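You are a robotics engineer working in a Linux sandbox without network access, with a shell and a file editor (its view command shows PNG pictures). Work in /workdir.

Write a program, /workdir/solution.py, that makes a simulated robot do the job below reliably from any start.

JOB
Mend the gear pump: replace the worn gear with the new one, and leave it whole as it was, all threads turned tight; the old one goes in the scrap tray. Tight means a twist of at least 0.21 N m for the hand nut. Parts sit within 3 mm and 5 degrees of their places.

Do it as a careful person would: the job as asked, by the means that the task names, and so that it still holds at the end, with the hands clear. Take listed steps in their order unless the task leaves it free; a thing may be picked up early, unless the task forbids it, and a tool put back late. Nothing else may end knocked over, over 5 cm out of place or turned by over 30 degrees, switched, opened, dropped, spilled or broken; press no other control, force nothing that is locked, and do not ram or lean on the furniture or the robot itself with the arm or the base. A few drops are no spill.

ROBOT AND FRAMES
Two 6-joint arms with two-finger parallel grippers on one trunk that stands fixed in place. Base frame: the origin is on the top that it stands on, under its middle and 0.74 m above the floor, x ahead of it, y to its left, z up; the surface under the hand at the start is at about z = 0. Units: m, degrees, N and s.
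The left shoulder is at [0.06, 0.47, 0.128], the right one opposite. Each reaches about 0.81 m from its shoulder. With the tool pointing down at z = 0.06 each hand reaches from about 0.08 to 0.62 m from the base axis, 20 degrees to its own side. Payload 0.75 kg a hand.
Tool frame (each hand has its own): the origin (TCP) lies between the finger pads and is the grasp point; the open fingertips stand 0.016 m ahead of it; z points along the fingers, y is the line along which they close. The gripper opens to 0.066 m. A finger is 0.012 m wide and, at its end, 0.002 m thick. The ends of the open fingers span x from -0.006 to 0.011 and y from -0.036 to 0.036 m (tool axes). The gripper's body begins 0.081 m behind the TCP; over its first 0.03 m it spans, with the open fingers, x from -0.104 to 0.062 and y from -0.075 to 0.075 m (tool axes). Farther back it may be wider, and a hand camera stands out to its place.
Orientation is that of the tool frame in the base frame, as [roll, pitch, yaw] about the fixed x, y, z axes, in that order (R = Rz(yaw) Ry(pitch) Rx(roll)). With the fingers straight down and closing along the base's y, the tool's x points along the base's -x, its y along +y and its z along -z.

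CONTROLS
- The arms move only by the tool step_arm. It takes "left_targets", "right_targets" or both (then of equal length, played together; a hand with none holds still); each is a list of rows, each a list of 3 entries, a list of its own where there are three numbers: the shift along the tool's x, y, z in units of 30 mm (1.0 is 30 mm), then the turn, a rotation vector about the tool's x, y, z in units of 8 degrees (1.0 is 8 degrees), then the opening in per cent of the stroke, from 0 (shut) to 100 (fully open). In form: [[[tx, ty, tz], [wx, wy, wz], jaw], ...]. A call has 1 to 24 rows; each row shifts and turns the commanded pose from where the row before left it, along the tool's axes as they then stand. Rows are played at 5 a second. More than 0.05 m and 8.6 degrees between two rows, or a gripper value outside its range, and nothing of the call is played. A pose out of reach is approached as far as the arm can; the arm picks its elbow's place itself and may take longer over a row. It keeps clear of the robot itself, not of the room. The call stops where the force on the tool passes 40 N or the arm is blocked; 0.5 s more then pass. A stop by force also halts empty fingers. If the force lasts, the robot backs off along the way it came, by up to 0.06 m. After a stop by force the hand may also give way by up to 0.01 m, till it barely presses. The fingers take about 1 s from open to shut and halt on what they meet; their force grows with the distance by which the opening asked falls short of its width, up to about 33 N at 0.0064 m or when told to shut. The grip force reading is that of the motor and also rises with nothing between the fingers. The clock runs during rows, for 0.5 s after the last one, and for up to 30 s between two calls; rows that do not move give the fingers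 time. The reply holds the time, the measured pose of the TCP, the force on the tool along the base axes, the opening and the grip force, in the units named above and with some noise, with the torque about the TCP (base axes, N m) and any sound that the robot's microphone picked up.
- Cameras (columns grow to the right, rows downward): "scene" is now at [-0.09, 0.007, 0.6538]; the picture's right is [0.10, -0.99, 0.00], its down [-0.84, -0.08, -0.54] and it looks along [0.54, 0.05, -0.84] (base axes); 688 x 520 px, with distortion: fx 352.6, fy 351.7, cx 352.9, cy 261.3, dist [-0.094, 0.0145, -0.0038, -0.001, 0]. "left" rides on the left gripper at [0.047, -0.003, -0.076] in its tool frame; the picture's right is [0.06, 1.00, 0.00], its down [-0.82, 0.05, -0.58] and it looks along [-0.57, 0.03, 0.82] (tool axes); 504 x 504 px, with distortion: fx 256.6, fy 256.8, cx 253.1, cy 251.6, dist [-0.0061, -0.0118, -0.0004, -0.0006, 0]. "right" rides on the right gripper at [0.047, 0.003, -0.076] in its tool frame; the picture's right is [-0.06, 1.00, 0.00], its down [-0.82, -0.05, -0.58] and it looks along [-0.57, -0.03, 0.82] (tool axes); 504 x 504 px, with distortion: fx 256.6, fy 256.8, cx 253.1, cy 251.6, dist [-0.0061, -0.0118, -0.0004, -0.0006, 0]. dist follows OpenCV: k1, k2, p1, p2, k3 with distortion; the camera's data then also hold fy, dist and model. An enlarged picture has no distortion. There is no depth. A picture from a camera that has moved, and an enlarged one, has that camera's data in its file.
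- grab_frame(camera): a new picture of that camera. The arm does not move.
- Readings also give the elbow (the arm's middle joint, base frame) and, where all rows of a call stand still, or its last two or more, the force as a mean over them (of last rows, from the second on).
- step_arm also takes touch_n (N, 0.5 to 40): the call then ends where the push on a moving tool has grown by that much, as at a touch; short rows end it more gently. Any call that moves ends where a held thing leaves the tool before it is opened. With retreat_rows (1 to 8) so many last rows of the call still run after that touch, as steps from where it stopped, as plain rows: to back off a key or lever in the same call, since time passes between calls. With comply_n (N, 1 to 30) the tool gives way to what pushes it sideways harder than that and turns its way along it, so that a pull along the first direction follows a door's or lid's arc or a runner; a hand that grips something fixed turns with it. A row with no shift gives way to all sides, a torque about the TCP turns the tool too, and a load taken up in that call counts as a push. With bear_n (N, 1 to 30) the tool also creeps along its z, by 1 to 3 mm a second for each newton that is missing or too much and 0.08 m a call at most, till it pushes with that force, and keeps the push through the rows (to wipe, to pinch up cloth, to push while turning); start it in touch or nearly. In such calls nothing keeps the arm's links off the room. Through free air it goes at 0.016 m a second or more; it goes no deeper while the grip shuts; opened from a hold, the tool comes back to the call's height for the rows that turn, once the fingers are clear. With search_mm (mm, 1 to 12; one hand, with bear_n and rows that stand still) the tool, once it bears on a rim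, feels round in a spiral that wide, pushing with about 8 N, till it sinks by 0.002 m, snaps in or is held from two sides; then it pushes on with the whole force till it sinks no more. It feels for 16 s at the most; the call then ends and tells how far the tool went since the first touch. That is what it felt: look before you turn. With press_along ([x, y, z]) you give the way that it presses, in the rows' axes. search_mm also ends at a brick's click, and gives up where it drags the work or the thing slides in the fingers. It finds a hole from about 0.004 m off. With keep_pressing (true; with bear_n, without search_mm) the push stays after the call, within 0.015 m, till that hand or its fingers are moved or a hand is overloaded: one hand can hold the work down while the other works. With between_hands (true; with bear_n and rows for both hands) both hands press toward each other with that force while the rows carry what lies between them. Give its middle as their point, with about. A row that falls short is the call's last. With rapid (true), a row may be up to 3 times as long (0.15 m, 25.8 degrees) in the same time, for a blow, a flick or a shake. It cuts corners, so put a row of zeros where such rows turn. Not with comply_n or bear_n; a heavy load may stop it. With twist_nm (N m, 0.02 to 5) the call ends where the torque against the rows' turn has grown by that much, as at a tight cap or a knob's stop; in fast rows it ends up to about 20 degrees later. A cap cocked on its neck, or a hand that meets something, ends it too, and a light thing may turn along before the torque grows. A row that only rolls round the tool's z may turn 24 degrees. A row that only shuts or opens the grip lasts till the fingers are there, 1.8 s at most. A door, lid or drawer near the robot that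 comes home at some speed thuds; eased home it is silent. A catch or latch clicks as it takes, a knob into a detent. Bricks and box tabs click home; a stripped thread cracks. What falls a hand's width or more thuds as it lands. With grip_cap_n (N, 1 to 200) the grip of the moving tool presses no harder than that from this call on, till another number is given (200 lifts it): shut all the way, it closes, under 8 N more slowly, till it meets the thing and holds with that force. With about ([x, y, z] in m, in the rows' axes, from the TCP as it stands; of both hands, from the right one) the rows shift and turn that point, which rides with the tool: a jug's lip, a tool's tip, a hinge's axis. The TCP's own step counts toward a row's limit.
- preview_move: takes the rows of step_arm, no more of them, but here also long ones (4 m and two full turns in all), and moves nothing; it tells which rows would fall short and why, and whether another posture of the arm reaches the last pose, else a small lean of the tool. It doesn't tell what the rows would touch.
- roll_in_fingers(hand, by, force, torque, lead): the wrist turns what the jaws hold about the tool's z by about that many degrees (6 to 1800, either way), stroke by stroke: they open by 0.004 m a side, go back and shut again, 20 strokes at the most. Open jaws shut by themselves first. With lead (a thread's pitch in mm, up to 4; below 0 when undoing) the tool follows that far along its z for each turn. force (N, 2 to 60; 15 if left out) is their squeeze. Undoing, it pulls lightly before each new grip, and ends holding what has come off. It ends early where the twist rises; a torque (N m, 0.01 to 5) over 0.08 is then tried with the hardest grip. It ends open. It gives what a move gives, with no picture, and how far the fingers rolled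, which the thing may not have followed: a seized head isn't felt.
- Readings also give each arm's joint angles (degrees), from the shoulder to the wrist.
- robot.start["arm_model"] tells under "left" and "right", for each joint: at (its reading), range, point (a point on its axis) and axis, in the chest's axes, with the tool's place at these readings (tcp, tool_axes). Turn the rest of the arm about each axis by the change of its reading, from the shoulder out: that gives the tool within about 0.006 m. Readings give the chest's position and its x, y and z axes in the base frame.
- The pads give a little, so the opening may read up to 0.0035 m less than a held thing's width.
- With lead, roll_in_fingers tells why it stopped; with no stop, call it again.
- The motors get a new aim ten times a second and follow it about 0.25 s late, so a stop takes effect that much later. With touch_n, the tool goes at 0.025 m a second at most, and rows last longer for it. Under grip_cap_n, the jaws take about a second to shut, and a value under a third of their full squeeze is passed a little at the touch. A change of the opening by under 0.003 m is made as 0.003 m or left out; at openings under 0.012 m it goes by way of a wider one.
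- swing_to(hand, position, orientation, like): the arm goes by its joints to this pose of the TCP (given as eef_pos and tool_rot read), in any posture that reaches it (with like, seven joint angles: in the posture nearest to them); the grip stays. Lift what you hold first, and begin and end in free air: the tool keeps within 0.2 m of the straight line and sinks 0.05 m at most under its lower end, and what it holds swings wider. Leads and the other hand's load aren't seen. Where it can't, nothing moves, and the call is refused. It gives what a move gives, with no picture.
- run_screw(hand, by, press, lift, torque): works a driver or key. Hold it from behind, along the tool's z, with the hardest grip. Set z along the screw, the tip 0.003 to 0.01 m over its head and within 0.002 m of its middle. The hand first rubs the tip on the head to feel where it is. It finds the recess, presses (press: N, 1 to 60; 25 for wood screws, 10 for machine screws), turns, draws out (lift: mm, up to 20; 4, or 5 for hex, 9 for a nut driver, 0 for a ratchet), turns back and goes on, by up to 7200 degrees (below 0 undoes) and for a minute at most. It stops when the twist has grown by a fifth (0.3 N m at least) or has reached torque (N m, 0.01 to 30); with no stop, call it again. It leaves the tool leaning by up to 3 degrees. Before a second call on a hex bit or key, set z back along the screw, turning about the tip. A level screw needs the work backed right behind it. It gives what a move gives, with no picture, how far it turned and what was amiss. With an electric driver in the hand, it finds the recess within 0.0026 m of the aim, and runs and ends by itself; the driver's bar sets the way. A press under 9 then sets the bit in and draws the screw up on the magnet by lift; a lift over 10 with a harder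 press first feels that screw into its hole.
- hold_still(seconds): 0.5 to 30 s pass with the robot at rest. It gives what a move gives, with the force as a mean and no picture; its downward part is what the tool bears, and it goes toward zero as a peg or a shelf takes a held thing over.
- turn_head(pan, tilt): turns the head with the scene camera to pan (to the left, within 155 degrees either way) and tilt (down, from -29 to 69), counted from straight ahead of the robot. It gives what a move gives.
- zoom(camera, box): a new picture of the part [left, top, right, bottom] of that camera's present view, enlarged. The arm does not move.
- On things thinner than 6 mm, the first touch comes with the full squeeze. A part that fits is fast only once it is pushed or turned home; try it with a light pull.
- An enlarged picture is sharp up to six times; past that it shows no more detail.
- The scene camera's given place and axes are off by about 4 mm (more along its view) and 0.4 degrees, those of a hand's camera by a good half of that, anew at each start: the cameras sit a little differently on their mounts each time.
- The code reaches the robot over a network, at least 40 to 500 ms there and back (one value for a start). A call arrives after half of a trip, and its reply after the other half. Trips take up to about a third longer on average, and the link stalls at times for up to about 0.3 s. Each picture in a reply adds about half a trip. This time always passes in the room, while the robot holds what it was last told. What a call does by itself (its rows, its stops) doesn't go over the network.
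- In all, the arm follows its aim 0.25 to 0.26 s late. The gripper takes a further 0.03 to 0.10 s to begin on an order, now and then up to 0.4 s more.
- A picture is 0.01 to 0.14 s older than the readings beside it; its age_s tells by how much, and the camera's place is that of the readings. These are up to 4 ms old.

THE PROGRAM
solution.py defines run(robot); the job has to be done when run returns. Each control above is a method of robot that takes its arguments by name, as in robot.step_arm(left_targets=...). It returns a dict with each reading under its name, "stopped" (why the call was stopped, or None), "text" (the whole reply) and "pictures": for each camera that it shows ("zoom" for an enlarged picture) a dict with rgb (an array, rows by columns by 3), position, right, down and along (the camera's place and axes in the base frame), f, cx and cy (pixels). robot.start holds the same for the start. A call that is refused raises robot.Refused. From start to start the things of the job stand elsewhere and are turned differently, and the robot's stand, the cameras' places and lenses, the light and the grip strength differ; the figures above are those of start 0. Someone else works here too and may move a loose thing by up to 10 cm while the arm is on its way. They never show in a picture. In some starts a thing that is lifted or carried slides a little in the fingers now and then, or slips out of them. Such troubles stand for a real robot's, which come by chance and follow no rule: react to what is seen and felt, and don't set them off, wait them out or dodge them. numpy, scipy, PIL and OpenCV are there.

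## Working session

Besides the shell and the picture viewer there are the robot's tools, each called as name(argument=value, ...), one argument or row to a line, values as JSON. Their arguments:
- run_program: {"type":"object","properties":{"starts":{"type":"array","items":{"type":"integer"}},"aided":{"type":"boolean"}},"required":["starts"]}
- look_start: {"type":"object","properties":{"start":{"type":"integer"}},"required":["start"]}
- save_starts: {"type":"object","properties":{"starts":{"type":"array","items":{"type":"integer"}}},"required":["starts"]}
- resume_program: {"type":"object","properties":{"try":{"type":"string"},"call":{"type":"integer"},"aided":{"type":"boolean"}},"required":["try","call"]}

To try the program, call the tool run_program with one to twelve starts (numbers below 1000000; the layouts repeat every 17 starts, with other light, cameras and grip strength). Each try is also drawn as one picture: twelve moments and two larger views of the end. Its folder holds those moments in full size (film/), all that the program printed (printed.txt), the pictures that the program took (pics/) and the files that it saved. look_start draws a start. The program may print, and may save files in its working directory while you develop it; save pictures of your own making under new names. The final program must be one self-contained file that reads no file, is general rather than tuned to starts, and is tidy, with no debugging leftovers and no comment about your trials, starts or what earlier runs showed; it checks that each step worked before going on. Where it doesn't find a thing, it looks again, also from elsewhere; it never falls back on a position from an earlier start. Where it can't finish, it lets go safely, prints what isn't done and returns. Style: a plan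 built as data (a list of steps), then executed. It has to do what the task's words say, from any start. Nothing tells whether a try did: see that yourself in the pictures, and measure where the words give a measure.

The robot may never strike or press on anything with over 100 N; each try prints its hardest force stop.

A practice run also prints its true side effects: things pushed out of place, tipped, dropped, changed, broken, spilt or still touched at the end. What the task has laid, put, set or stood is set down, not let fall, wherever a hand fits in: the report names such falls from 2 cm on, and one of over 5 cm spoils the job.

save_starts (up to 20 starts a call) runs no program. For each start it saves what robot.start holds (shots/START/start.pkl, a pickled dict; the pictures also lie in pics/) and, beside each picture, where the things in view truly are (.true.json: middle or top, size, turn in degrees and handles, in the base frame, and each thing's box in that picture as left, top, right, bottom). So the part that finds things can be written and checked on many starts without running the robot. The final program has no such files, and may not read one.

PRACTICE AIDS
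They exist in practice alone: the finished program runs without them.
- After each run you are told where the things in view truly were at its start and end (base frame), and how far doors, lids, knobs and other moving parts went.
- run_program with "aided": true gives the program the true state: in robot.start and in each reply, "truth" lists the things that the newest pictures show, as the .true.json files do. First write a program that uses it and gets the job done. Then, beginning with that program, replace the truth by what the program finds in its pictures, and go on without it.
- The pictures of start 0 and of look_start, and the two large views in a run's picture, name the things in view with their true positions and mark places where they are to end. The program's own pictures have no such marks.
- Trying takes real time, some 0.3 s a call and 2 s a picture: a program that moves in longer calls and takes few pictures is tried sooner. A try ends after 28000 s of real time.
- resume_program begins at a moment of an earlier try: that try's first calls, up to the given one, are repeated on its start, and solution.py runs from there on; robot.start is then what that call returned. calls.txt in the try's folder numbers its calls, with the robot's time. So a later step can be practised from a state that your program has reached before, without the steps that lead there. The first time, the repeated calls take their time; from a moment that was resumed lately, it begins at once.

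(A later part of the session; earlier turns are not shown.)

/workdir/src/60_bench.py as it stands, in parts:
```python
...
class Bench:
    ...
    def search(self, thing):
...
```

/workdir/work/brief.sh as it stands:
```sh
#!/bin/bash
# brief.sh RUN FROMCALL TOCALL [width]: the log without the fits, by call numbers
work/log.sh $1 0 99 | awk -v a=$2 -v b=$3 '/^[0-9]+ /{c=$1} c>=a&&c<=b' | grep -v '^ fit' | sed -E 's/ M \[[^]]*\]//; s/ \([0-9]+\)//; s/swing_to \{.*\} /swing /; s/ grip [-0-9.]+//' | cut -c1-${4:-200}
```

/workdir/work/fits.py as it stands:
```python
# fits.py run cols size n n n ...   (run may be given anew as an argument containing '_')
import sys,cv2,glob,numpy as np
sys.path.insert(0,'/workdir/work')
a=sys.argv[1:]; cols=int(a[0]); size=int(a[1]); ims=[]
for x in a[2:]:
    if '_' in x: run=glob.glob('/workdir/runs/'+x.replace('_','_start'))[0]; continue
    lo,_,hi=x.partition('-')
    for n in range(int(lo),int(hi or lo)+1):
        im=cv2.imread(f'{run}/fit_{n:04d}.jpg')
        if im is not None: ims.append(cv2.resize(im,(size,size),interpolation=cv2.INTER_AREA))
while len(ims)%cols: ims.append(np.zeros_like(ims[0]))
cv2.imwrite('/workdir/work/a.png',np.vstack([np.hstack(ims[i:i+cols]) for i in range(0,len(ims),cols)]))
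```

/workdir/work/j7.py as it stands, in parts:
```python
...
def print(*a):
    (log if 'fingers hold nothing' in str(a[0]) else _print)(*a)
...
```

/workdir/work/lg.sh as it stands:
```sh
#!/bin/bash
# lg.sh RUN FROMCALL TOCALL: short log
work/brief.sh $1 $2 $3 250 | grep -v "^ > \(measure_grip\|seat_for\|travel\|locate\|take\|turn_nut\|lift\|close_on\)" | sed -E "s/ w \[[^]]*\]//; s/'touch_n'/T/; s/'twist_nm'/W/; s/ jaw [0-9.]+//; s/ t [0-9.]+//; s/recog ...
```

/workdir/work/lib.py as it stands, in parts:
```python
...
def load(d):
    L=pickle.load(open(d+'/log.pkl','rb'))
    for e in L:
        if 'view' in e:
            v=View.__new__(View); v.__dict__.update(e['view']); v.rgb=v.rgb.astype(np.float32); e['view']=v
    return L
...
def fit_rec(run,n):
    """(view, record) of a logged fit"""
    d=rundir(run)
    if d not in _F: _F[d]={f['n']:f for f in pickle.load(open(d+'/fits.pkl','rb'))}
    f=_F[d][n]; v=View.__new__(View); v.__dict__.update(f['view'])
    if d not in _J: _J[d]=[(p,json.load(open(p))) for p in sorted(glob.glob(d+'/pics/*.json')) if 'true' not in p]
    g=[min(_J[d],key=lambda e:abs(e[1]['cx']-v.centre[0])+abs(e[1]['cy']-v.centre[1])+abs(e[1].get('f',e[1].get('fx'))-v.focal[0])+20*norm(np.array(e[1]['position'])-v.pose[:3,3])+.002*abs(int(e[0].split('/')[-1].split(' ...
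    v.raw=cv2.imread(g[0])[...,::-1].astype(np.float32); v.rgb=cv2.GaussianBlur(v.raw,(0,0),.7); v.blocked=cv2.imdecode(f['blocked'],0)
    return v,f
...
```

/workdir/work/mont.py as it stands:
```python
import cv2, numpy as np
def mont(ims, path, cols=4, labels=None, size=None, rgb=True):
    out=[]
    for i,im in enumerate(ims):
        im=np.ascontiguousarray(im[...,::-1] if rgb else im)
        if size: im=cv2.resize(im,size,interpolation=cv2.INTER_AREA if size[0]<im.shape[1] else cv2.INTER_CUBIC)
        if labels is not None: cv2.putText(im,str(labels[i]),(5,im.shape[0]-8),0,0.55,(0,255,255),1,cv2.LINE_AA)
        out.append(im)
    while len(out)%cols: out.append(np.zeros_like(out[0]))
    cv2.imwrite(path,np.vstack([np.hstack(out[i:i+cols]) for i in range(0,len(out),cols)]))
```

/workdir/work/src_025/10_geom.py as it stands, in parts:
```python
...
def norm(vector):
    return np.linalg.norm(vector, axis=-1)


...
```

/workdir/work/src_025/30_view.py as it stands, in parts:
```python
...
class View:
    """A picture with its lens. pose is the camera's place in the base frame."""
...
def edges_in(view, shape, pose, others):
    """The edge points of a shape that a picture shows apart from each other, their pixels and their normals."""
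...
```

```bash
cd /workdir; work/lg.sh 028_48 192 222 | grep -v "swing\|grab_frame" | cut -c1-140 | awk '/TRUE/{if($0==l)next;l=$0}1' | head -70; grep "fit .* PUMP" runs/028_start48/calls.log | tail -12 | cut -c1-150
```

```text
192 hold_still {'seconds': 0.5} F [-0.1 -0.5 -8.5] open 65.9 q5 -31.5 tip [-157.23 -44.67 37.36] yaw 0.9 tilt [1.48 1.28]
===== 5 lift off the wear plate
193 rows 12 d [159.01 -36.75 -47.09] F [4.1 -5.9 4.4] open 65.9 q5 -42.4 tip [-5.36 -1.78 100.25] yaw 0.0 tilt [-0.19 -0.17]
 rec wear plate True sup 0.95 tilt 0 [0.13 -0.32 52.68]
 TRUE wear plate [0. -0. 52.] yaw -180.0 tilt 0 [0.048, 0.056]
 > reach_round
196 rows 3 d [2.89 -1.27 38.42] F [1.8 -1.7 8.3] open 65.9 q5 -42.6 tip [-3.28 -0.03 66.01] yaw 0.0 tilt [-0.21 -0.24]
 rec wear plate True sup 0.90 tilt 0 [0.09 -0.27 52.53]
199 {T: 25} rows 5 d [0.15 -0.1 14.41] F [1.8 -1.6 9.] open 65.9 q5 -42.7 tip [-3.19 -0.53 50.08] yaw -0.1 tilt [0.16 0.09]
200 rows 3 d [-2.4 2.62 -6.59] F [-1.8 -0.3 0.2] open 47.7 q5 -43.0 tip [-3.12 -0.59 50.08] yaw -0.2 tilt [0.05 0.19]
201 rows 13 d [-3.78 2.3 -65.76] F [-0.1 -1. -11.5] open 47.7 q5 -42.9 tip [-3.49 -1.44 107.85] yaw 0.0 tilt [-0.1 0.04]
202 rows 2 d [-0.41 -1.9 7.4] F [-2. 1.6 -4.] open 47.7 q5 -42.8 tip [-4.39 -1.79 107.95] yaw -0.1 tilt [-0.1 -0.06]
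203 rows 2 d [0. 0. 0.] F [-3.3 2.7 -3.6] open 53.7 q5 -42.8 tip [-4.72 -1.59 108.14] yaw 0.0 tilt [-0.2 -0.07]
204 rows 3 d [-0.49 0.18 -11.99] F [2.4 -0.7 -5.5] open 0.0 q5 -42.5 tip [-4.3 -0.36 115.1] yaw 0.0 tilt [0.56 0.55]
PRINT drop wear plate c205 (array([-0., -4., 52.]), 0)
lift off the wear plate: the fingers hold nothing
 > recover
 > let_go
206 rows 3 d [1.42 -0.13 4.89] F [-3.9 3.2 -4.8] open 65.7 q5 -42.7 tip [-4.35 -0.65 115.49] yaw 0.1 tilt [0.46 0.55]
207 rows 1 d [-0. 0.28 -0.39] F [-4.4 3.1 -4.8] open 65.7 q5 -42.7 tip [-4.35 -0.75 115.59] yaw 0.1 tilt [0.46 0.55]
208 rows 5 d [0.64 -1. -27.] F [1.1 -0.4 -10.6] open 65.7 q5 -42.6 tip [-2.13 1.06 137.37] yaw 0.1 tilt [0.73 0.75]
 rec wear plate False sup 0.45 tilt 3 [0.61 -1.74 93.57]
 rec wear plate False sup 0.62 tilt 1 [-1.86 0.58 72.75]
 > search
 > inspect
213 rows 5 d [2.38 -25.99 4.69] F [11.7 -9.9 4.3] open 65.7 q5 -42.5 tip [-3.16 22.82 136.99] yaw -3.5 tilt [0.46 0.4]
214 rows 9 d [12.44 -89.99 68.53] F [1.2 -0.4 7.8] open 65.7 q5 -22.5 tip [5.25 110.79 77.02] yaw -0.0 tilt [-1.19 -0.43]
 > outlines [31.08 109.52 10.12]
 > identify first fit 80
 rec wear plate False sup 0.52 tilt 5 [2.18 110.53 27.67]
 > outlines [10.25 28.64 47.9]
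 > identify first fit 99
 rec wear plate False sup 0.71 tilt 29 [-19.82 -11.1 80.5]
 > outlines [11.75 114.52 21.86]
 > identify first fit 116
 rec wear plate False sup 0.50 tilt 1 [2.14 110.47 25.59]
 > inspect
216 rows 8 d [-23.73 88.11 -42.09] F [-9.2 8.6 -3.7] open 65.7 q5 -22.9 tip [-0.81 26.91 114.68] yaw 16.0 tilt [-0.39 -0.25]
217 rows 10 d [-38.82 100.3 55.99] F [1.2 -2.7 6.2] open 65.7 q5 -49.8 tip [-21.42 -82.88 66.22] yaw 0.3 tilt [-0.6 -0.81]
 > outlines [-19.04 -77.5 0.]
 > identify first fit 134
 rec wear plate True sup 1.00 tilt 8 [6.63 -73.14 7.65]
 > reach_round
219 rows 4 d [28.1 -6.24 45.58] F [-11. 8.4 -1.5] open 65.5 q5 -44.6 tip [-4.96 -78.76 40.09] yaw 7.3 tilt [-1.28 -1.72]
 STOP row 4 (left hand): the force on the tool passed its limit at 53 N (the readings are from after the stop)
PRINT lift off the wear plate: row 4 (left hand): the force on the tool passed its limit at 53 N (the readings are from after the stop)
 > recover
 > let_go
221 rows 3 d [0.17 0.14 -0.2] F [0.9 -0.5 -0.5] open 65.7 q5 -44.3 tip [-4.81 -78.97 40.4] yaw 7.4 tilt [-1.17 -1.71]
222 rows 6 d [-5.94 5.02 -82.53] F [0.2 0. -10.3] open 65.7 q5 -44.5 tip [-4.51 -79.27 112.39] yaw 7.4 tilt [-1.08 -1.54]
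    fit 48 PUMP sup 1.00 n 200 [-0.23 -0.24  0.23] yaw -0.0 tilt [0.1  0.02]  off [-0.23 -0.24  0.23 -0.02  0.1  -0.01]
    fit 50 PUMP sup 1.00 n 125 [-0.25  0.01 -0.02] yaw -0.0 tilt [0.16 0.05]  off [-0.25  0.01 -0.02 -0.05  0.16 -0.02]
    fit 52 PUMP sup 0.98 n 108 [-0.19 -0.28 -0.05] yaw 0.0 tilt [0.08 0.03]  off [-0.19 -0.28 -0.05 -0.03  0.08  0.05]
    fit 55 PUMP sup 1.00 n 131 [-0.31  0.17 -0.02] yaw -0.0 tilt [ 0.09 -0.03]  off [-0.31  0.17 -0.02  0.03  0.09 -0.01]
    fit 60 PUMP sup 0.98 n 210 [-0.12 -0.14 -0.11] yaw -0.0 tilt [ 0.04 -0.01]  off [-0.12 -0.14 -0.11  0.01  0.04 -0.  ]
    fit 62 PUMP sup 0.99 n 127 [-0.37  0.05 -0.27] yaw -0.0 tilt [ 0.02 -0.01]  off [-0.37  0.05 -0.27  0.01  0.02 -0.02]
    fit 64 PUMP sup 0.00 n 0 [0. 0. 0.] yaw -0.0 tilt [-0. -0.]  off [0. 0. 0. 0. 0. 0.]
    fit 65 PUMP sup 0.00 n 0 [0. 0. 0.] yaw -0.0 tilt [-0. -0.]  off [0. 0. 0. 0. 0. 0.]
    fit 68 PUMP sup 0.99 n 129 [-0.05  0.08  0.07] yaw 0.0 tilt [ 0.01 -0.02]  off [-0.05  0.08  0.07  0.02  0.01  0.03]
    fit 73 PUMP sup 0.97 n 351 [ 0.06 -0.27  0.38] yaw 0.0 tilt [0.01 0.02]  off [ 0.06 -0.27  0.38 -0.02  0.01  0.01]
    fit 75 PUMP sup 0.98 n 316 [0.02 0.05 0.13] yaw -0.0 tilt [-0.02 -0.03]  off [ 0.02  0.05  0.13  0.03 -0.02 -0.01]
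    fit 77 PUMP sup 0.98 n 93 [ 0.13 -0.1   0.02] yaw 0.1 tilt [ 0.02 -0.  ]  off [ 0.13 -0.1   0.02  0.    0.02  0.06]
```

```bash
cd /workdir; f(){ work/lg.sh $1 $2 $3 | grep -v "swing\|grab_frame\|identify first" | cut -c1-135 | awk '/TRUE/{if($0==l)next;l=$0}1' | head -$4; }; f 028_46 38 62 45; echo; echo; f 028_47 439 452 28
```

```text
38 rows 5 d [-0.43 -1.14 -19.44] F [-0.7 -0.5 -9.9] open 28.2 q5 163.8 tip [45.53 -1. 116.5] yaw -162.1 tilt [-0.64 -0.75]
39 rows 4 d [-2.9 0.99 -14.69] F [0.8 0. -9.] open 28.2 q5 163.8 tip [48.03 1.12 130.93] yaw -162.1 tilt [-0.86 -0.78]
40 rows 2 d [0. 0. 0.] F [2.2 -0.6 -6.4] open 34.1 q5 163.8 tip [48.16 1.17 131.89] yaw -162.1 tilt [-1.11 -0.96]
41 rows 3 d [0.28 -0.72 -11.98] F [2.4 0.1 -8.6] open 0.0 q5 163.8 tip [48.09 1.51 143.29] yaw -162.1 tilt [-0.93 -0.87]
PRINT drop left nut c42 (array([-48., -9., 84.]), 0)
take off the left nut: the fingers hold nothing
 > recover
 > let_go
43 rows 3 d [-1.45 0.24 5.03] F [1.5 -4.8 1.2] open 35.0 q5 163.8 tip [47.86 1.31 143.5] yaw -162.1 tilt [-1.03 -0.91]
44 rows 1 d [0.23 -0.15 -0.25] F [0.4 -1.2 0.4] open 35.0 q5 163.8 tip [47.96 1.31 143.5] yaw -162.1 tilt [-1.03 -0.91]
45 rows 6 d [11.28 -27.83 2.23] F [-7.5 7.1 -6.3] open 35.0 q5 163.8 tip [46.17 -26.86 143.61] yaw -157.3 tilt [-0.48 -0.57]
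46 rows 14 d [0.52 -24.34 -9.57] F [7.9 -8.8 -0.1] open 35.0 q5 -34.0 tip [44.57 -2.99 150.39] yaw 0.4 tilt [-0.41 -0.28]
 rec left nut False sup 0.25 tilt 1 [45.7 0.33 104.18]
 TRUE hand nut [156. 76. 9.] yaw -64.0 tilt 180 [0.0, 0.017]
 TRUE hand nut [-46. -0. 84.] yaw -180.0 tilt 0 [0.075, 0.092]
 rec left nut False sup 0.43 tilt 1 [46.38 0.01 84.73]
 TRUE hand nut [156. 76. 9.] yaw -64.0 tilt 180 [0.0, 0.017]
 TRUE hand nut [-46. -0. 84.] yaw -180.0 tilt 0 [0.075, 0.092]
 > search
 > inspect
51 rows 5 d [-0.73 -1.02 19.47] F [1.9 -0.3 7.5] open 35.0 q5 -34.0 tip [46. -0.82 137.64] yaw 0.1 tilt [-0.6 -0.42]
 rec left nut False sup 0.32 tilt 1 [45.81 0.1 78.13]
 TRUE hand nut [156. 76. 9.] yaw -64.0 tilt 180 [0.0, 0.017]
 TRUE hand nut [-46. -0. 84.] yaw -180.0 tilt 0 [0.075, 0.092]
 rec left nut False sup 0.38 tilt 2 [46.64 0.14 84.96]
 TRUE hand nut [156. 76. 9.] yaw -64.0 tilt 180 [0.0, 0.017]
 TRUE hand nut [-46. -0. 84.] yaw -180.0 tilt 0 [0.075, 0.092]
 rec left nut False sup 0.44 tilt 39 [48.15 -0.39 91.61]
 TRUE hand nut [156. 76. 9.] yaw -64.0 tilt 180 [0.0, 0.017]
 TRUE hand nut [-46. -0. 84.] yaw -180.0 tilt 0 [0.075, 0.092]
56 rows 5 d [0.72 28.57 -2.83] F [-7.1 7.7 -4.5] open 35.0 q5 -33.9 tip [48.08 -25.86 137.22] yaw 5.0 tilt [-0.46 -0.34]
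57 rows 7 d [17.51 -39.36 50.58] F [2.5 -0.8 6.3] open 35.0 q5 -18.8 tip [59.53 8.96 90.59] yaw 15.3 tilt [-0.79 -0.59]
 > outlines [63.21 -26.63 7.4]
 rec left nut False sup 0.38 tilt 71 [67.54 -28.34 15.87]
 TRUE hand nut [156. 76. 9.] yaw -64.0 tilt 180 [0.0, 0.017]
 TRUE hand nut [-46. -0. 84.] yaw -180.0 tilt 0 [0.075, 0.092]
 > outlines [71.64 27.61 7.4]
 rec left nut False sup 0.41 tilt 99 [73.91 28.86 20.27]
 TRUE hand nut [156. 76. 9.] yaw -64.0 tilt 180 [0.0, 0.017]
 TRUE hand nut [-46. -0. 84.] yaw -180.0 tilt 0 [0.075, 0.092]
 > outlines [60.61 10.45 7.4]
 rec left nut False sup 0.31 tilt 58 [66.69 -13.18 22.6]
 TRUE hand nut [156. 76. 9.] yaw -64.0 tilt 180 [0.0, 0.017]
 TRUE hand nut [-46. -0. 84.] yaw -180.0 tilt 0 [0.075, 0.092]
 > inspect


439 hold_still {'seconds': 0.5} F [1.9 -0.9 -7.9] open 25.8 q5 -37.2 tip [-18.61 0.29 93.12] yaw -10.4 tilt [-0.69 -0.98]
===== 9 put back the wear plate
440 rows 9 d [-3.86 -115.24 28.09] F [0.5 -1.5 6.5] open 65.6 q5 -6.4 tip [-20.36 112.18 79.28] yaw -0.2 tilt [-1.31 -0.22]
 rec wear plate False sup 0.55 tilt 0 [-12.24 112.84 23.38]
 TRUE wear plate [53. -156. 9.] yaw -173.0 tilt 7 [0.0, 0.018]
 > search
 > inspect
443 rows 7 d [-27.25 -9.62 1.25] F [0.6 -2.2 6.5] open 65.6 q5 -4.0 tip [-50.52 119.05 76.78] yaw 0.0 tilt [-1.23 -0.05]
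 > outlines [-22.6 107.62 21.82]
 rec wear plate True sup 0.70 tilt 1 [-15.17 113.09 23.47]
 > reach_round
445 rows 4 d [29.74 11.94 34.16] F [0.5 -10.7 0.3] open 65.6 q5 -6.6 tip [-20.34 111.18 35.9] yaw -0.3 tilt [-0.41 -0.1]
 rec wear plate False sup 0.58 tilt 1 [-11.95 113.24 18.86]
PRINT put back the wear plate: a part is no longer where it was
 > recover
 > let_go
447 rows 3 d [-3.55 0.76 -1.33] F [-2.1 4.5 -3.3] open 65.6 q5 -6.6 tip [-20.27 110.99 35.8] yaw -0.3 tilt [-0.51 -0.11]
448 rows 7 d [-4.55 -0.74 -87.06] F [1.3 -0.3 -8.2] open 65.6 q5 -6.4 tip [-20.09 109.71 119.95] yaw -0.1 tilt [-1.31 -0.43]
449 rows 6 d [4.66 -1.88 52.98] F [1. -0.1 6.] open 65.6 q5 -6.0 tip [-22.6 113.04 78.18] yaw -0.2 tilt [-1.11 -0.21]
 rec wear plate False sup 0.53 tilt 1 [-11.74 113.03 24.09]
 > search
 > inspect
452 rows 7 d [-29.27 -9.01 1.2] F [1.9 -1.4 6.3] open 65.6 q5 -3.6 tip [-48.55 119.62 81.39] yaw 0.1 tilt [-1.03 -0.16]
 > outlines [-22.43 112.9 21.82]
 rec wear plate True sup 0.71 tilt 1 [-15.26 113.22 24.25]
 > reach_round
```

```bash
cd /workdir; f(){ work/lg.sh $1 $2 $3 | grep -v "swing\|grab_frame\|identify first\|TRUE" | cut -c1-135 | head -$4; }; f 028_46 59 82 50; echo; echo; f 028_45 240 280 70
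```

```text
59 rows 7 d [-23.7 34.92 -25.47] F [-7.7 8. -4.4] open 35.0 q5 -18.9 tip [46.64 -27.01 113.12] yaw 20.1 tilt [-0.4 -0.22]
60 rows 8 d [25.65 -50.17 -23.64] F [7.5 -9.5 0.2] open 35.0 q5 16.8 tip [43.38 26.47 132.05] yaw 45.1 tilt [-0.48 -0.2]
 > outlines [61.54 -22.8 7.4]
 rec left nut False sup 0.30 tilt 96 [59.14 -20.84 23.06]
 > outlines [18.76 28.85 75.]
 rec left nut True sup 0.93 tilt 95 [9.76 43.44 91.27]
 > reach_round
62 rows 19 d [37.06 -22.77 -27.73] F [2.1 -2.3 4.6] open 41.8 q5 121.4 tip [8.07 39.06 152.58] yaw 89.5 tilt [-2.63 -43.32]
63 rows 3 d [28.77 0.4 21.16] F [-1.5 -1.5 6.6] open 41.8 q5 126.5 tip [9.41 38.91 119.77] yaw 87.8 tilt [-2.32 -43.53]
 rec left nut False sup 0.35 tilt 95 [3.27 37.23 95.07]
PRINT take off the left nut: a part is no longer where it was
 > recover
 > let_go
65 rows 3 d [-3.36 -0.03 -2.64] F [-1.4 -1. -2.4] open 48.0 q5 126.6 tip [9.14 39.2 118.55] yaw 87.6 tilt [-2.27 -43.53]
66 rows 1 d [-4.21 -1.22 -3.91] F [0.8 -3.6 -6.6] open 48.0 q5 126.4 tip [9.32 39.49 121.01] yaw 88.4 tilt [-2.76 -43.32]
 > inspect
67 rows 19 d [-42.33 68.4 47.32] F [-6.7 7.3 -4.3] open 41.8 q5 68.2 tip [47.11 -27.96 116.03] yaw 107.3 tilt [-0.41 -0.64]
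68 rows 7 d [82.29 -23.95 14.1] F [1.7 -2.5 6.9] open 41.8 q5 68.9 tip [9.6 44.02 101.41] yaw 90.3 tilt [-0.64 -0.22]
 > outlines [-7.1 35.16 40.]
 rec left nut False sup 0.59 tilt 49 [-17.49 44.63 53.14]
 > outlines [-39.01 36.16 7.4]
 rec left nut False sup 0.57 tilt 102 [-34.3 38.14 21.46]
 > outlines [9.88 45.93 40.]
 rec left nut True sup 0.69 tilt 112 [-7.32 31.62 47.16]
 > reach_round
70 rows 17 d [22.3 -20.33 -11.56] F [-2.1 -4.5 4.8] open 41.8 q5 128.4 tip [-8.18 25.61 107.89] yaw 90.8 tilt [-1.04 -43.72]
71 rows 3 d [29.44 1.28 21.39] F [-0.3 -3. 6.3] open 41.8 q5 134.3 tip [-8.11 26.7 74.67] yaw 89.2 tilt [-0.79 -43.78]
 rec left nut False sup 0.34 tilt 110 [-14.36 26.95 45.68]
PRINT take off the left nut: a part is no longer where it was
 > recover
 > let_go
73 rows 3 d [-2.97 -1.16 -2.42] F [-0.7 -0.9 -1.4] open 48.0 q5 134.5 tip [-7.59 26.99 73.32] yaw 89.3 tilt [-0.71 -43.78]
74 rows 5 d [-41.97 -1.83 -32.97] F [1. 0. -8.9] open 48.0 q5 125.5 tip [-6.8 28.42 119.27] yaw 89.9 tilt [-0.76 -43.32]
 > inspect
75 rows 17 d [3.77 11.34 30.13] F [-0.5 -2. 5.8] open 41.8 q5 68.2 tip [-7.88 33.12 102.79] yaw 89.9 tilt [-0.77 -0.55]
 > outlines [-13.69 28.35 75.]
 rec left nut True sup 0.69 tilt 61 [-18.19 52.4 83.]
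 > reach_round
77 rows 18 d [-18.4 10.16 -31.16] F [-8.3 8.7 -3.1] open 41.8 q5 -133.4 tip [-16.55 58. 141.5] yaw -93.9 tilt [1.72 31.24]
78 rows 3 d [17.94 0.86 31.05] F [2.1 -2.4 5.8] open 41.8 q5 -135.5 tip [-17.7 56.95 110.21] yaw -93.1 tilt [1.99 31.83]
 rec left nut False sup 0.27 tilt 60 [-20.75 50.51 83.59]
PRINT take off the left nut: a part is no longer where it was
 > recover
 > let_go
80 rows 3 d [-1.53 -0.03 -4.55] F [1.8 -3.2 -0.7] open 48.0 q5 -135.5 tip [-17.6 57.05 109.51] yaw -93.1 tilt [1.99 31.83]
81 rows 1 d [-6.08 0.47 -12.09] F [-0.5 0.4 -7.6] open 48.0 q5 -134.9 tip [-16.83 56.43 116.27] yaw -93.0 tilt [2.15 31.6]
 > inspect
82 rows 12 d [-3.41 3.23 26.95] F [2.4 -0.7 6.6] open 41.8 q5 -92.7 tip [-18.96 49.08 93.89] yaw -74.8 tilt [-0.75 -0.25]
 > outlines [-18.33 50.22 0.]
 rec left nut False sup 0.00 tilt 80 [-24.08 32.27 12.45]


PRINT drop wear plate c240 (array([-2., 4., 88.]), 13)
lift off the wear plate: the fingers hold nothing
 > recover
 > let_go
241 rows 3 d [0.77 -1.97 2.81] F [3. -3.2 -0.7] open 65.9 q5 -45.9 tip [-2.58 -1.28 115.49] yaw -0.1 tilt [0.92 1.]
242 rows 1 d [-0.07 -0.07 -0.17] F [2.5 -3.9 -1.3] open 65.9 q5 -45.9 tip [-2.48 -1.28 115.49] yaw -0.1 tilt [0.92 1.]
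243 rows 5 d [2.2 -0.34 -26.94] F [0.6 0.3 -8.9] open 65.9 q5 -45.5 tip [-1.77 1.8 136.07] yaw -0.0 tilt [0.74 0.88]
 rec wear plate False sup 0.34 tilt 3 [-1.88 0.33 97.68]
 rec wear plate False sup 0.40 tilt 1 [-0.37 0.79 76.44]
 > search
 > inspect
248 rows 5 d [-2.52 -28.57 3.93] F [10. -10.3 2.8] open 65.9 q5 -45.3 tip [-4.13 27.76 135.] yaw -4.4 tilt [0.25 0.19]
249 rows 6 d [-24.96 44.69 42.32] F [0. -1.4 6.4] open 65.9 q5 -44.2 tip [-31.45 -16.8 102.7] yaw -0.3 tilt [-0.66 -0.79]
 > outlines [-53.26 -5.79 47.9]
 rec wear plate False sup 0.48 tilt 10 [-5.17 4.36 75.64]
 > outlines [-73.75 -4.57 7.4]
 rec wear plate False sup 0.47 tilt 13 [-28.95 0.09 24.61]
 > outlines [-25.84 -16.34 47.9]
 rec wear plate True sup 0.69 tilt 20 [0.49 5.21 84.6]
 > reach_round
251 rows 3 d [27.91 -23.23 -4.01] F [8. -10.6 2.9] open 65.9 q5 -38.9 tip [-3.32 4.47 98.37] yaw 6.0 tilt [-0.19 0.05]
 rec wear plate False sup 0.51 tilt 15 [-0.51 5.5 87.49]
PRINT lift off the wear plate: a part is no longer where it was
 > recover
 > let_go
253 rows 3 d [-1.96 1.36 1.58] F [-2.4 1.3 -2.6] open 65.9 q5 -38.7 tip [-2.53 4.36 97.89] yaw 6.2 tilt [-0.18 -0.13]
254 rows 3 d [1.52 3.21 -23.68] F [0.6 0.2 -10.3] open 65.9 q5 -38.9 tip [-2.42 4.66 114.55] yaw 5.9 tilt [0.01 -0.13]
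255 rows 5 d [-1.71 -3.64 25.46] F [2.1 -0.9 7.5] open 65.9 q5 -38.5 tip [-3.61 3.69 101.27] yaw 6.3 tilt [-0.73 -0.74]
 rec wear plate False sup 0.35 tilt 1 [-1.9 10.45 57.66]
 > search
 > inspect
258 rows 6 d [-27.01 20.72 0.29] F [3. -2. 6.5] open 65.9 q5 -44.0 tip [-30.38 -18.04 102.95] yaw 0.2 tilt [-0.54 -0.57]
 > outlines [-53.12 -6.03 47.9]
 rec wear plate False sup 0.50 tilt 12 [-5.72 4.36 74.31]
 > outlines [-73.73 -4.61 7.4]
 rec wear plate False sup 0.44 tilt 13 [-29.23 0.47 24.08]
 > outlines [-25.84 -16.34 47.9]
 rec wear plate False sup 0.57 tilt 20 [4.55 5.37 86.08]
 > inspect
260 rows 13 d [-22.76 -11.25 10.65] F [1.2 -1.7 6.5] open 65.9 q5 130.0 tip [-11.19 -39.5 95.97] yaw 179.8 tilt [-0.63 -1.01]
 > outlines [-42.83 -2.29 94.3]
 rec wear plate False sup 0.56 tilt 27 [-2.91 -3.87 130.95]
 > outlines [-33.5 18.5 47.9]
 rec wear plate True sup 0.97 tilt 13 [-2.73 5.54 88.57]
 > reach_round
262 rows 3 d [-11.82 46.56 -17.89] F [9.5 -8.6 -0.1] open 65.9 q5 140.3 tip [2.37 5.02 100.94] yaw -173.6 tilt [-0.22 -0.06]
 rec wear plate False sup 0.29 tilt 2 [0.22 1.51 86.03]
 rec wear plate False sup 0.30 tilt 1 [-0.11 0.77 80.78]
 rec wear plate True sup 1.00 tilt 13 [-1.47 4.79 88.03]
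267 {T: 25} rows 5 d [2.74 -0.54 24.37] F [1.3 -1.4 6.9] open 65.9 q5 140.6 tip [2.79 5.39 86.05] yaw -173.3 tilt [-0.19 0.03]
268 rows 3 d [0.5 -1.66 -6.61] F [-2. 1.6 0.1] open 47.7 q5 140.8 tip [3.09 5.74 85.77] yaw -173.3 tilt [0.02 -0.03]
269 rows 6 d [-2.18 -4.36 -29.58] F [1.3 -2.7 1.9] open 0.0 q5 140.4 tip [3.18 5.09 108.99] yaw -173.7 tilt [0.09 -0.09]
 STOP row 6 (left hand): the held thing left the tool
PRINT lift off the wear plate: row 6 (left hand): the held thing left the tool
 > recover
 > let_go
271 rows 3 d [-0.27 0.4 0.45] F [0.5 -1.1 -1.4] open 65.5 q5 140.6 tip [3.2 5.32 109.2] yaw -173.6 tilt [0.1 -0.07]
272 rows 1 d [-0.2 -1.81 -12.24] F [0.4 -0.4 -9.7] open 65.5 q5 140.6 tip [3.35 5.17 114.33] yaw -173.6 tilt [0.28 -0.02]
273 rows 5 d [5.57 24.83 4.46] F [10.2 -10.7 0.5] open 65.5 q5 140.5 tip [-3.95 26.78 113.24] yaw -178.1 tilt [0.48 0.15]
274 rows 14 d [9.64 25.02 -25.4] F [-9.1 8. -6.6] open 65.5 q5 -45.0 tip [-2.7 2.26 143.63] yaw 0.0 tilt [-0.2 -0.32]
 rec wear plate False sup 0.29 tilt 1 [-1.8 0.84 97.81]
 rec wear plate False sup 0.37 tilt 3 [-0.54 0.77 74.01]
 > search
 > inspect
279 rows 5 d [-1.69 -28. -3.7] F [9.4 -10.1 1.1] open 65.5 q5 -44.8 tip [-4.69 27.19 142.81] yaw -4.1 tilt [0.4 0.17]
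280 rows 6 d [-26.23 43.96 49.28] F [1.3 -2.1 6.9] open 65.5 q5 -44.1 tip [-31.59 -16.96 103.15] yaw -0.1 tilt [-0.65 -0.67]
 > outlines [-48.11 -5.98 91.]
 rec wear plate False sup 0.65 tilt 33 [0.24 9.08 120.03]
 > outlines [-51.08 -5.8 47.9]
 rec wear plate True sup 0.95 tilt 14 [-1.47 7.85 89.52]
```

```bash
cd /workdir; grep -B1 "recognise left nut True" runs/028_start46/calls.log | grep fit | tail -5 | cut -c1-90; grep -B1 "recognise wear plate True" runs/028_start45/calls.log | grep fit | cut -c1-110
```

```text
    fit 228 NUT sup 0.93 n 64 [ 9.37 34.88 92.03] yaw -92.4 tilt [ 2.63 57.01]  off [-0.33
    fit 328 NUT sup 0.69 n 52 [-7.47 23.67 50.43] yaw -99.8 tilt [ 0.96 52.98]  off [ 1.1 
    fit 362 NUT sup 0.69 n 92 [-17.74  59.89  78.8 ] yaw -100.9 tilt [ -3.04 -49.91]  off 
    fit 492 NUT sup 0.71 n 72 [ -6.78 -24.63  90.58] yaw -133.7 tilt [ 2.34 57.23]  off [-
    fit 701 NUT sup 0.93 n 53 [ -8.72 -27.48  70.46] yaw 91.9 tilt [  2.87 -57.21]  off [-
    fit 63 WEAR_PLATE sup 0.96 n 254 [ 0.1  -0.04 48.78] yaw 0.1 tilt [-0.03 -0.  ]  off [ 0.1  -0.04  0.78  0
    fit 65 WEAR_PLATE sup 0.93 n 246 [ 0.08 -0.14 48.68] yaw 0.0 tilt [0.02 0.15]  off [ 0.08 -0.14 -0.1  -0.1
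    fit 122 WEAR_PLATE sup 0.36 n 77 [ 7.74  0.67 72.09] yaw 5.0 tilt [ 5.83 22.54]  off [-0.86 -6.16  8.22 -8
    fit 202 WEAR_PLATE sup 0.97 n 222 [-1.83  5.36 84.67] yaw -173.6 tilt [-12.91   2.5 ]  off [ -9.28   5.03 
    fit 206 WEAR_PLATE sup 1.00 n 307 [-0.59  4.6  84.13] yaw 6.5 tilt [-12.67   2.64]  off [ 1.   -0.84 -0.84
    fit 230 WEAR_PLATE sup 0.95 n 196 [-0.53  7.72 85.63] yaw -170.2 tilt [-13.43   1.8 ]  off [-10.49  -0.06 
    fit 231 WEAR_PLATE sup 0.99 n 287 [-0.42  8.32 83.9 ] yaw 10.3 tilt [-12.66   1.21]  off [-0.18  0.68 -1.6
    fit 285 WEAR_PLATE sup 0.44 n 104 [-0.16 21.   73.22] yaw 23.4 tilt [-2.47 28.7 ]  off [-2.51  1.03 -3.76 
    fit 286 WEAR_PLATE sup 1.00 n 283 [-0.7  10.48 84.27] yaw 13.1 tilt [-12.5   -1.35]  off [  1.19  -0.58   
    fit 306 WEAR_PLATE sup 0.47 n 97 [ -4.58   3.84 122.48] yaw 7.7 tilt [ 8.4 26.8]  off [-4.57 -3.94 -3.44  
    fit 307 WEAR_PLATE sup 0.99 n 295 [-1.35 11.86 84.56] yaw 14.7 tilt [-12.48  -2.6 ]  off [-1.8   0.54 -1.7
```

```bash
cd /workdir; python3 work/fits.py 4 400 028_46 228 328 362 701; cp work/a.png work/b.png; python3 work/fits.py 4 400 028_45 122 202 206 307; python3 -c "
import cv2,numpy as np
a=cv2.imread('work/b.png');b=cv2.imread('work/a.png');cv2.imwrite('work/a.png',np.vstack([a,b]))"
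```

```text
(no output)
```

View /workdir/work/a.png

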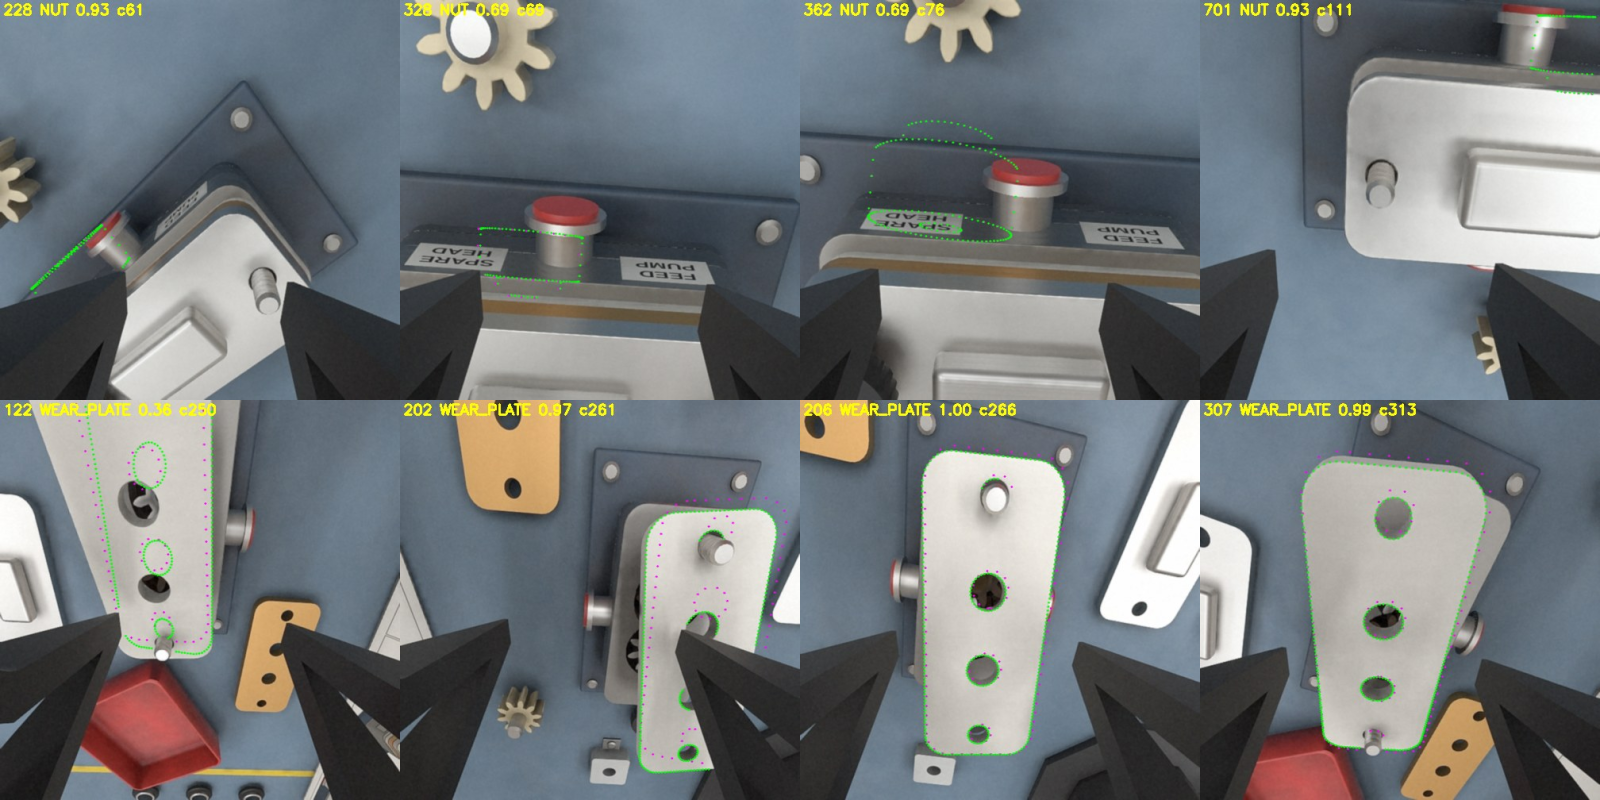

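```bash
cd /workdir; cat > work/t52.py <<'E'
import re,glob,numpy as np
for d in sorted(glob.glob('/workdir/runs/0[2-9][0-9]_*')):
    try: L=open(d+'/calls.log').read().split('\n')
    except: continue
    step=-1; at=None; p=None; lifting=False
    for i,l in enumerate(L):
        if l.startswith('====='): step=int(l.split()[1])
        m=re.search(r't (\S+) .*open (\S+) grip (\S+) q5 (\S+) tip \[\s*(\S+)\s+(\S+)\s+(\S+)\s*\]',l)
        if l=='  > lift': at=p
        if m:
            t,o,g,q,x,y,z=map(float,m.groups()); p=np.array([x,y,z,t])
            if at is not None and ('left the tool' in L[i+1] or (g<3 and 'jaw 0.0' in L[i-1])):
                nxt=next((x for x in L[i:] if 'recognise' in x and 'True' in x),'')
                print(d[-11:],step,'d',np.round(p-at),'->',nxt.strip()[10:90]); at=None
        if l=='  > let_go': at=None
E
python3 work/t52.py
```

```text
/021_start6 1 d [-0.  1. 24.  2.] -> new gear True sup 0.73 tilt 91 centre [-34.99 269.08  23.52]
024_start27 5 d [ 0.  0. 23.  2.] -> wear plate True sup 0.91 tilt 0 centre [ 0.34  0.91 52.91]
024_start29 4 d [-1. -1. 26.  2.] -> bearing plate True sup 0.88 tilt 2 centre [-0.62  0.1  61.6 ]
024_start31 10 d [ -5.  -4. 107.   4.] -> bearing plate True sup 1.00 tilt 0 centre [-236.07  -76.49    2.43]
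024_start32 2 d [-0.  1. 20.  3.] -> right nut True sup 0.90 tilt 3 centre [-43.97   1.28  90.2 ]
024_start32 2 d [-0. -0. 20.  3.] -> right nut True sup 0.90 tilt 3 centre [-44.11   1.36  90.24]
024_start32 2 d [-0. -0. 20.  3.] -> 
025_start35 8 d [-1. -1. 20.  2.] -> new gear True sup 0.99 tilt 0 centre [   0.4  -111.78   26.94]
025_start35 9 d [ -2.  -1. 110.   5.] -> wear plate True sup 1.00 tilt 0 centre [ -3.85 204.72   3.26]
025_start35 11 d [ -7.  -2. 109.   5.] -> cover True sup 1.00 tilt 0 centre [-46.18 111.93  10.21]
025_start41 7 d [-1. -1. 38.  3.] -> 
026_start41 7 d [-1. -1. 37.  3.] -> 
028_start45 5 d [ 0. -1. 23.  2.] -> wear plate True sup 0.95 tilt 14 centre [-1.47  7.85 89.52]
028_start45 5 d [-1. -1. 22.  2.] -> wear plate True sup 0.69 tilt 18 centre [-1.86 10.93 83.52]
028_start45 5 d [-1. -1. 21.  2.] -> wear plate True sup 0.73 tilt 12 centre [-0.69 11.64 90.58]
028_start45 5 d [-1. -1. 22.  2.] -> 
028_start47 3 d [-3. -2. 27.  2.] -> cover True sup 1.00 tilt 0 centre [-0.51 -0.78 76.83]
```

```bash
cd /workdir; cat > work/t53.py <<'E'
import re,glob,numpy as np,collections,sys
S=collections.defaultdict(list)
for d in sorted(glob.glob('/workdir/runs/'+sys.argv[1])):
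    L=open(d+'/calls.log').read().split('\n')
    for i,l in enumerate(L):
        m=re.search(r'recognise (.*) (True|False) sup (\S+) tilt (\S+)',l)
        if m and m[2]=='True': S[m[1]].append((float(m[3]),d[-11:],i,int(m[4])))
for k,v in S.items():
    a=np.array([x[0] for x in v]); print(k,len(a),np.percentile(a,[0,1,5,25,50]).round(2),[(x[0],x[1][-2:],x[3]) for x in sorted(v)[:5]])
E
python3 work/t53.py "02[45]_*"
```

```text
tray 68 [0.73 0.73 0.9  0.93 0.95] [(0.73, '38', 3), (0.73, '41', 3), (0.85, '31', 3), (0.9, '36', 1), (0.91, '30', 1)]
new gear 199 [0.76 0.89 0.92 0.97 0.99] [(0.76, '25', 90), (0.81, '38', 5), (0.89, '35', 0), (0.89, '44', 0), (0.9, '42', 0)]
left nut 297 [0.77 0.78 0.83 0.91 0.93] [(0.77, '26', 1), (0.77, '42', 0), (0.78, '28', 0), (0.78, '43', 1), (0.79, '41', 0)]
right nut 258 [0.75 0.77 0.81 0.86 0.92] [(0.75, '43', 2), (0.77, '28', 0), (0.77, '43', 0), (0.77, '43', 0), (0.78, '43', 0)]
cover 219 [0.96 0.97 0.99 1.   1.  ] [(0.96, '27', 0), (0.97, '31', 0), (0.97, '33', 0), (0.97, '34', 0), (0.98, '38', 0)]
bearing plate 223 [0.88 0.93 0.99 1.   1.  ] [(0.88, '29', 2), (0.93, '27', 1), (0.93, '37', 1), (0.94, '44', 1), (0.95, '28', 1)]
wear plate 221 [0.89 0.9  0.92 0.98 1.  ] [(0.89, '37', 0), (0.9, '27', 0), (0.9, '35', 0), (0.9, '42', 0), (0.91, '25', 1)]
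worn gear 120 [0.9  0.91 0.94 0.97 0.98] [(0.9, '42', 1), (0.91, '43', 0), (0.92, '26', 1), (0.93, '42', 0), (0.93, '43', 1)]
drive gear 38 [0.96 0.96 0.98 0.98 1.  ] [(0.96, '33', 0), (0.97, '29', 0), (0.98, '25', 0), (0.98, '26', 0), (0.98, '27', 0)]
```

```bash
cd /workdir; cat > work/t54.py <<'E'
from lib import *
import re
for d in sorted(glob.glob('/workdir/runs/'+sys.argv[1])):
    L=open(d+'/calls.log').read().split('\n'); F={f['n']:f for f in pickle.load(open(d+'/fits.pkl','rb'))}; on=False
    for i,l in enumerate(L):
        if '> identify' in l: on=True
        m=re.search(r'recognise (.*) (True|False) sup (\S+) tilt (\S+) centre \[(.*)\]',l)
        if m and on:
            on=False
            if float(m[3])<.6 or 'tray' in l or 'plate' in l or 'cover' in l: continue
            k=re.search(r'fit (\d+) \S+ sup \S+ n (\d+)',L[i-1]); f=F[int(k[1])]; v=View.__new__(View); v.__dict__.update(f['view'])
            tot=len(edges_in(v,globals()[f['name']],f['pose'],())[0]); c=np.array(m[5].split(),float)
            T=[np.array(re.search(r'\[(.*?)\]',x)[1].split(),float) for x in L[i+1:i+3] if 'TRUE' in x]
            print(d[-11:],f['call'],k[1],m[1],m[2],m[3],'tilt',m[4],'n',k[2],'share %.2f'%(int(k[2])/tot),'err %.0f'%min([norm(t-c) for t in T] or [999]))
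E
work/py work/t54.py "02[678]_*"
```

```text
027_start41 194 31 worn gear True 0.93 tilt 35 n 297 share 0.92 err 2
027_start41 232 139 worn gear True 0.78 tilt 82 n 122 share 0.76 err 4
027_start41 256 366 worn gear True 0.78 tilt 83 n 125 share 0.79 err 4
027_start41 278 598 worn gear True 0.79 tilt 83 n 129 share 0.79 err 4
027_start41 300 612 worn gear True 0.87 tilt 47 n 214 share 0.87 err 2
027_start41 362 642 worn gear True 0.96 tilt 38 n 250 share 0.96 err 1
028_start45 8 7 new gear True 0.92 tilt 0 n 305 share 0.92 err 11
028_start46 8 7 new gear True 0.97 tilt 0 n 259 share 0.97 err 5
028_start46 61 228 left nut True 0.93 tilt 95 n 64 share 0.56 err 71
028_start46 69 328 left nut True 0.69 tilt 112 n 52 share 0.60 err 62
028_start46 76 362 left nut True 0.69 tilt 61 n 92 share 0.69 err 59
028_start46 86 394 left nut False 0.74 tilt 42 n 26 share 0.19 err 110
028_start46 88 433 left nut False 0.95 tilt 85 n 21 share 0.24 err 50
028_start46 88 452 left nut False 0.70 tilt 90 n 21 share 0.19 err 43
028_start46 93 492 left nut True 0.71 tilt 91 n 72 share 0.53 err 43
028_start46 101 564 left nut False 0.61 tilt 72 n 82 share 0.61 err 56
028_start46 111 701 left nut True 0.93 tilt 91 n 53 share 0.50 err 54
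028_start47 8 7 new gear True 0.97 tilt 0 n 260 share 0.97 err 3
028_start47 54 20 left nut True 0.97 tilt 2 n 110 share 0.97 err 7
028_start47 104 93 right nut False 0.60 tilt 101 n 55 share 0.60 err 157
028_start47 104 97 right nut True 0.81 tilt 94 n 101 share 0.78 err 150
028_start47 114 197 right nut False 0.61 tilt 55 n 11 share 0.11 err 123
028_start47 116 300 right nut False 0.66 tilt 86 n 91 share 0.66 err 183
028_start47 121 304 right nut True 0.97 tilt 3 n 107 share 0.96 err 5
028_start47 261 438 worn gear True 0.97 tilt 41 n 238 share 0.97 err 2
028_start47 286 450 worn gear True 0.89 tilt 47 n 289 share 0.89 err 7
028_start47 349 471 new gear True 0.80 tilt 90 n 236 share 0.81 err 5
028_start47 368 478 new gear True 0.82 tilt 90 n 244 share 0.81 err 5
028_start47 388 501 new gear True 0.93 tilt 47 n 227 share 0.94 err 5
028_start48 8 18 new gear True 0.91 tilt 0 n 298 share 0.91 err 3
028_start48 114 47 right nut True 0.88 tilt 179 n 131 share 0.78 err 25
```

```bash
cd /workdir; cat > work/t55.py <<'E'
import pickle,sys,glob,numpy as np
for d in sorted(glob.glob('/workdir/runs/'+sys.argv[1])):
    last=None; out=''
    for f in pickle.load(open(d+'/fits.pkl','rb')):
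        for t in f['truth']:
            if t['name']=='leaflet' and t['centre'][1]>-.1:
                c=np.array(t['centre'])
                if last is None or np.linalg.norm(c-last)>.002: out+=' c%d %s %s'%(f['call'],c[:2],t['yaw']); last=c
    print(d[-11:],out)
E
python3 work/t55.py "02[458]_*"
```

```text
024_start25  c4 [0.574 0.209] -99.0
024_start26  c4 [0.524 0.283] -89.0
024_start27  c4 [0.561 0.157] -108.0
024_start28  c4 [0.529 0.142] -86.0
024_start29  c4 [0.511 0.115] -76.0
024_start30  c10 [0.506 0.113] -101.0
024_start31  c4 [0.55  0.219] -86.0
024_start32  c4 [0.519 0.186] -87.0
025_start33  c4 [0.552 0.323] -71.0
025_start34  c4 [0.556 0.26 ] -84.0
025_start35  c4 [0.548 0.195] -102.0
025_start36  c4 [0.566 0.221] -97.0
025_start37  c4 [0.556 0.274] -93.0
025_start38  c4 [0.564 0.203] -85.0
025_start39  c4 [0.536 0.34 ] -91.0
025_start40  c4 [0.496 0.29 ] -91.0
025_start41  c4 [0.578 0.197] -78.0
025_start42  c4 [0.574 0.209] -99.0
025_start43  c4 [0.524 0.283] -89.0
025_start44  c4 [0.561 0.157] -108.0
028_start45  c4 [0.529 0.142] -86.0
028_start46  c4 [0.511 0.115] -76.0
028_start47  c4 [0.506 0.113] -101.0 c192 [0.536 0.103] -105.0
028_start48  c4 [0.55  0.219] -86.0
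```

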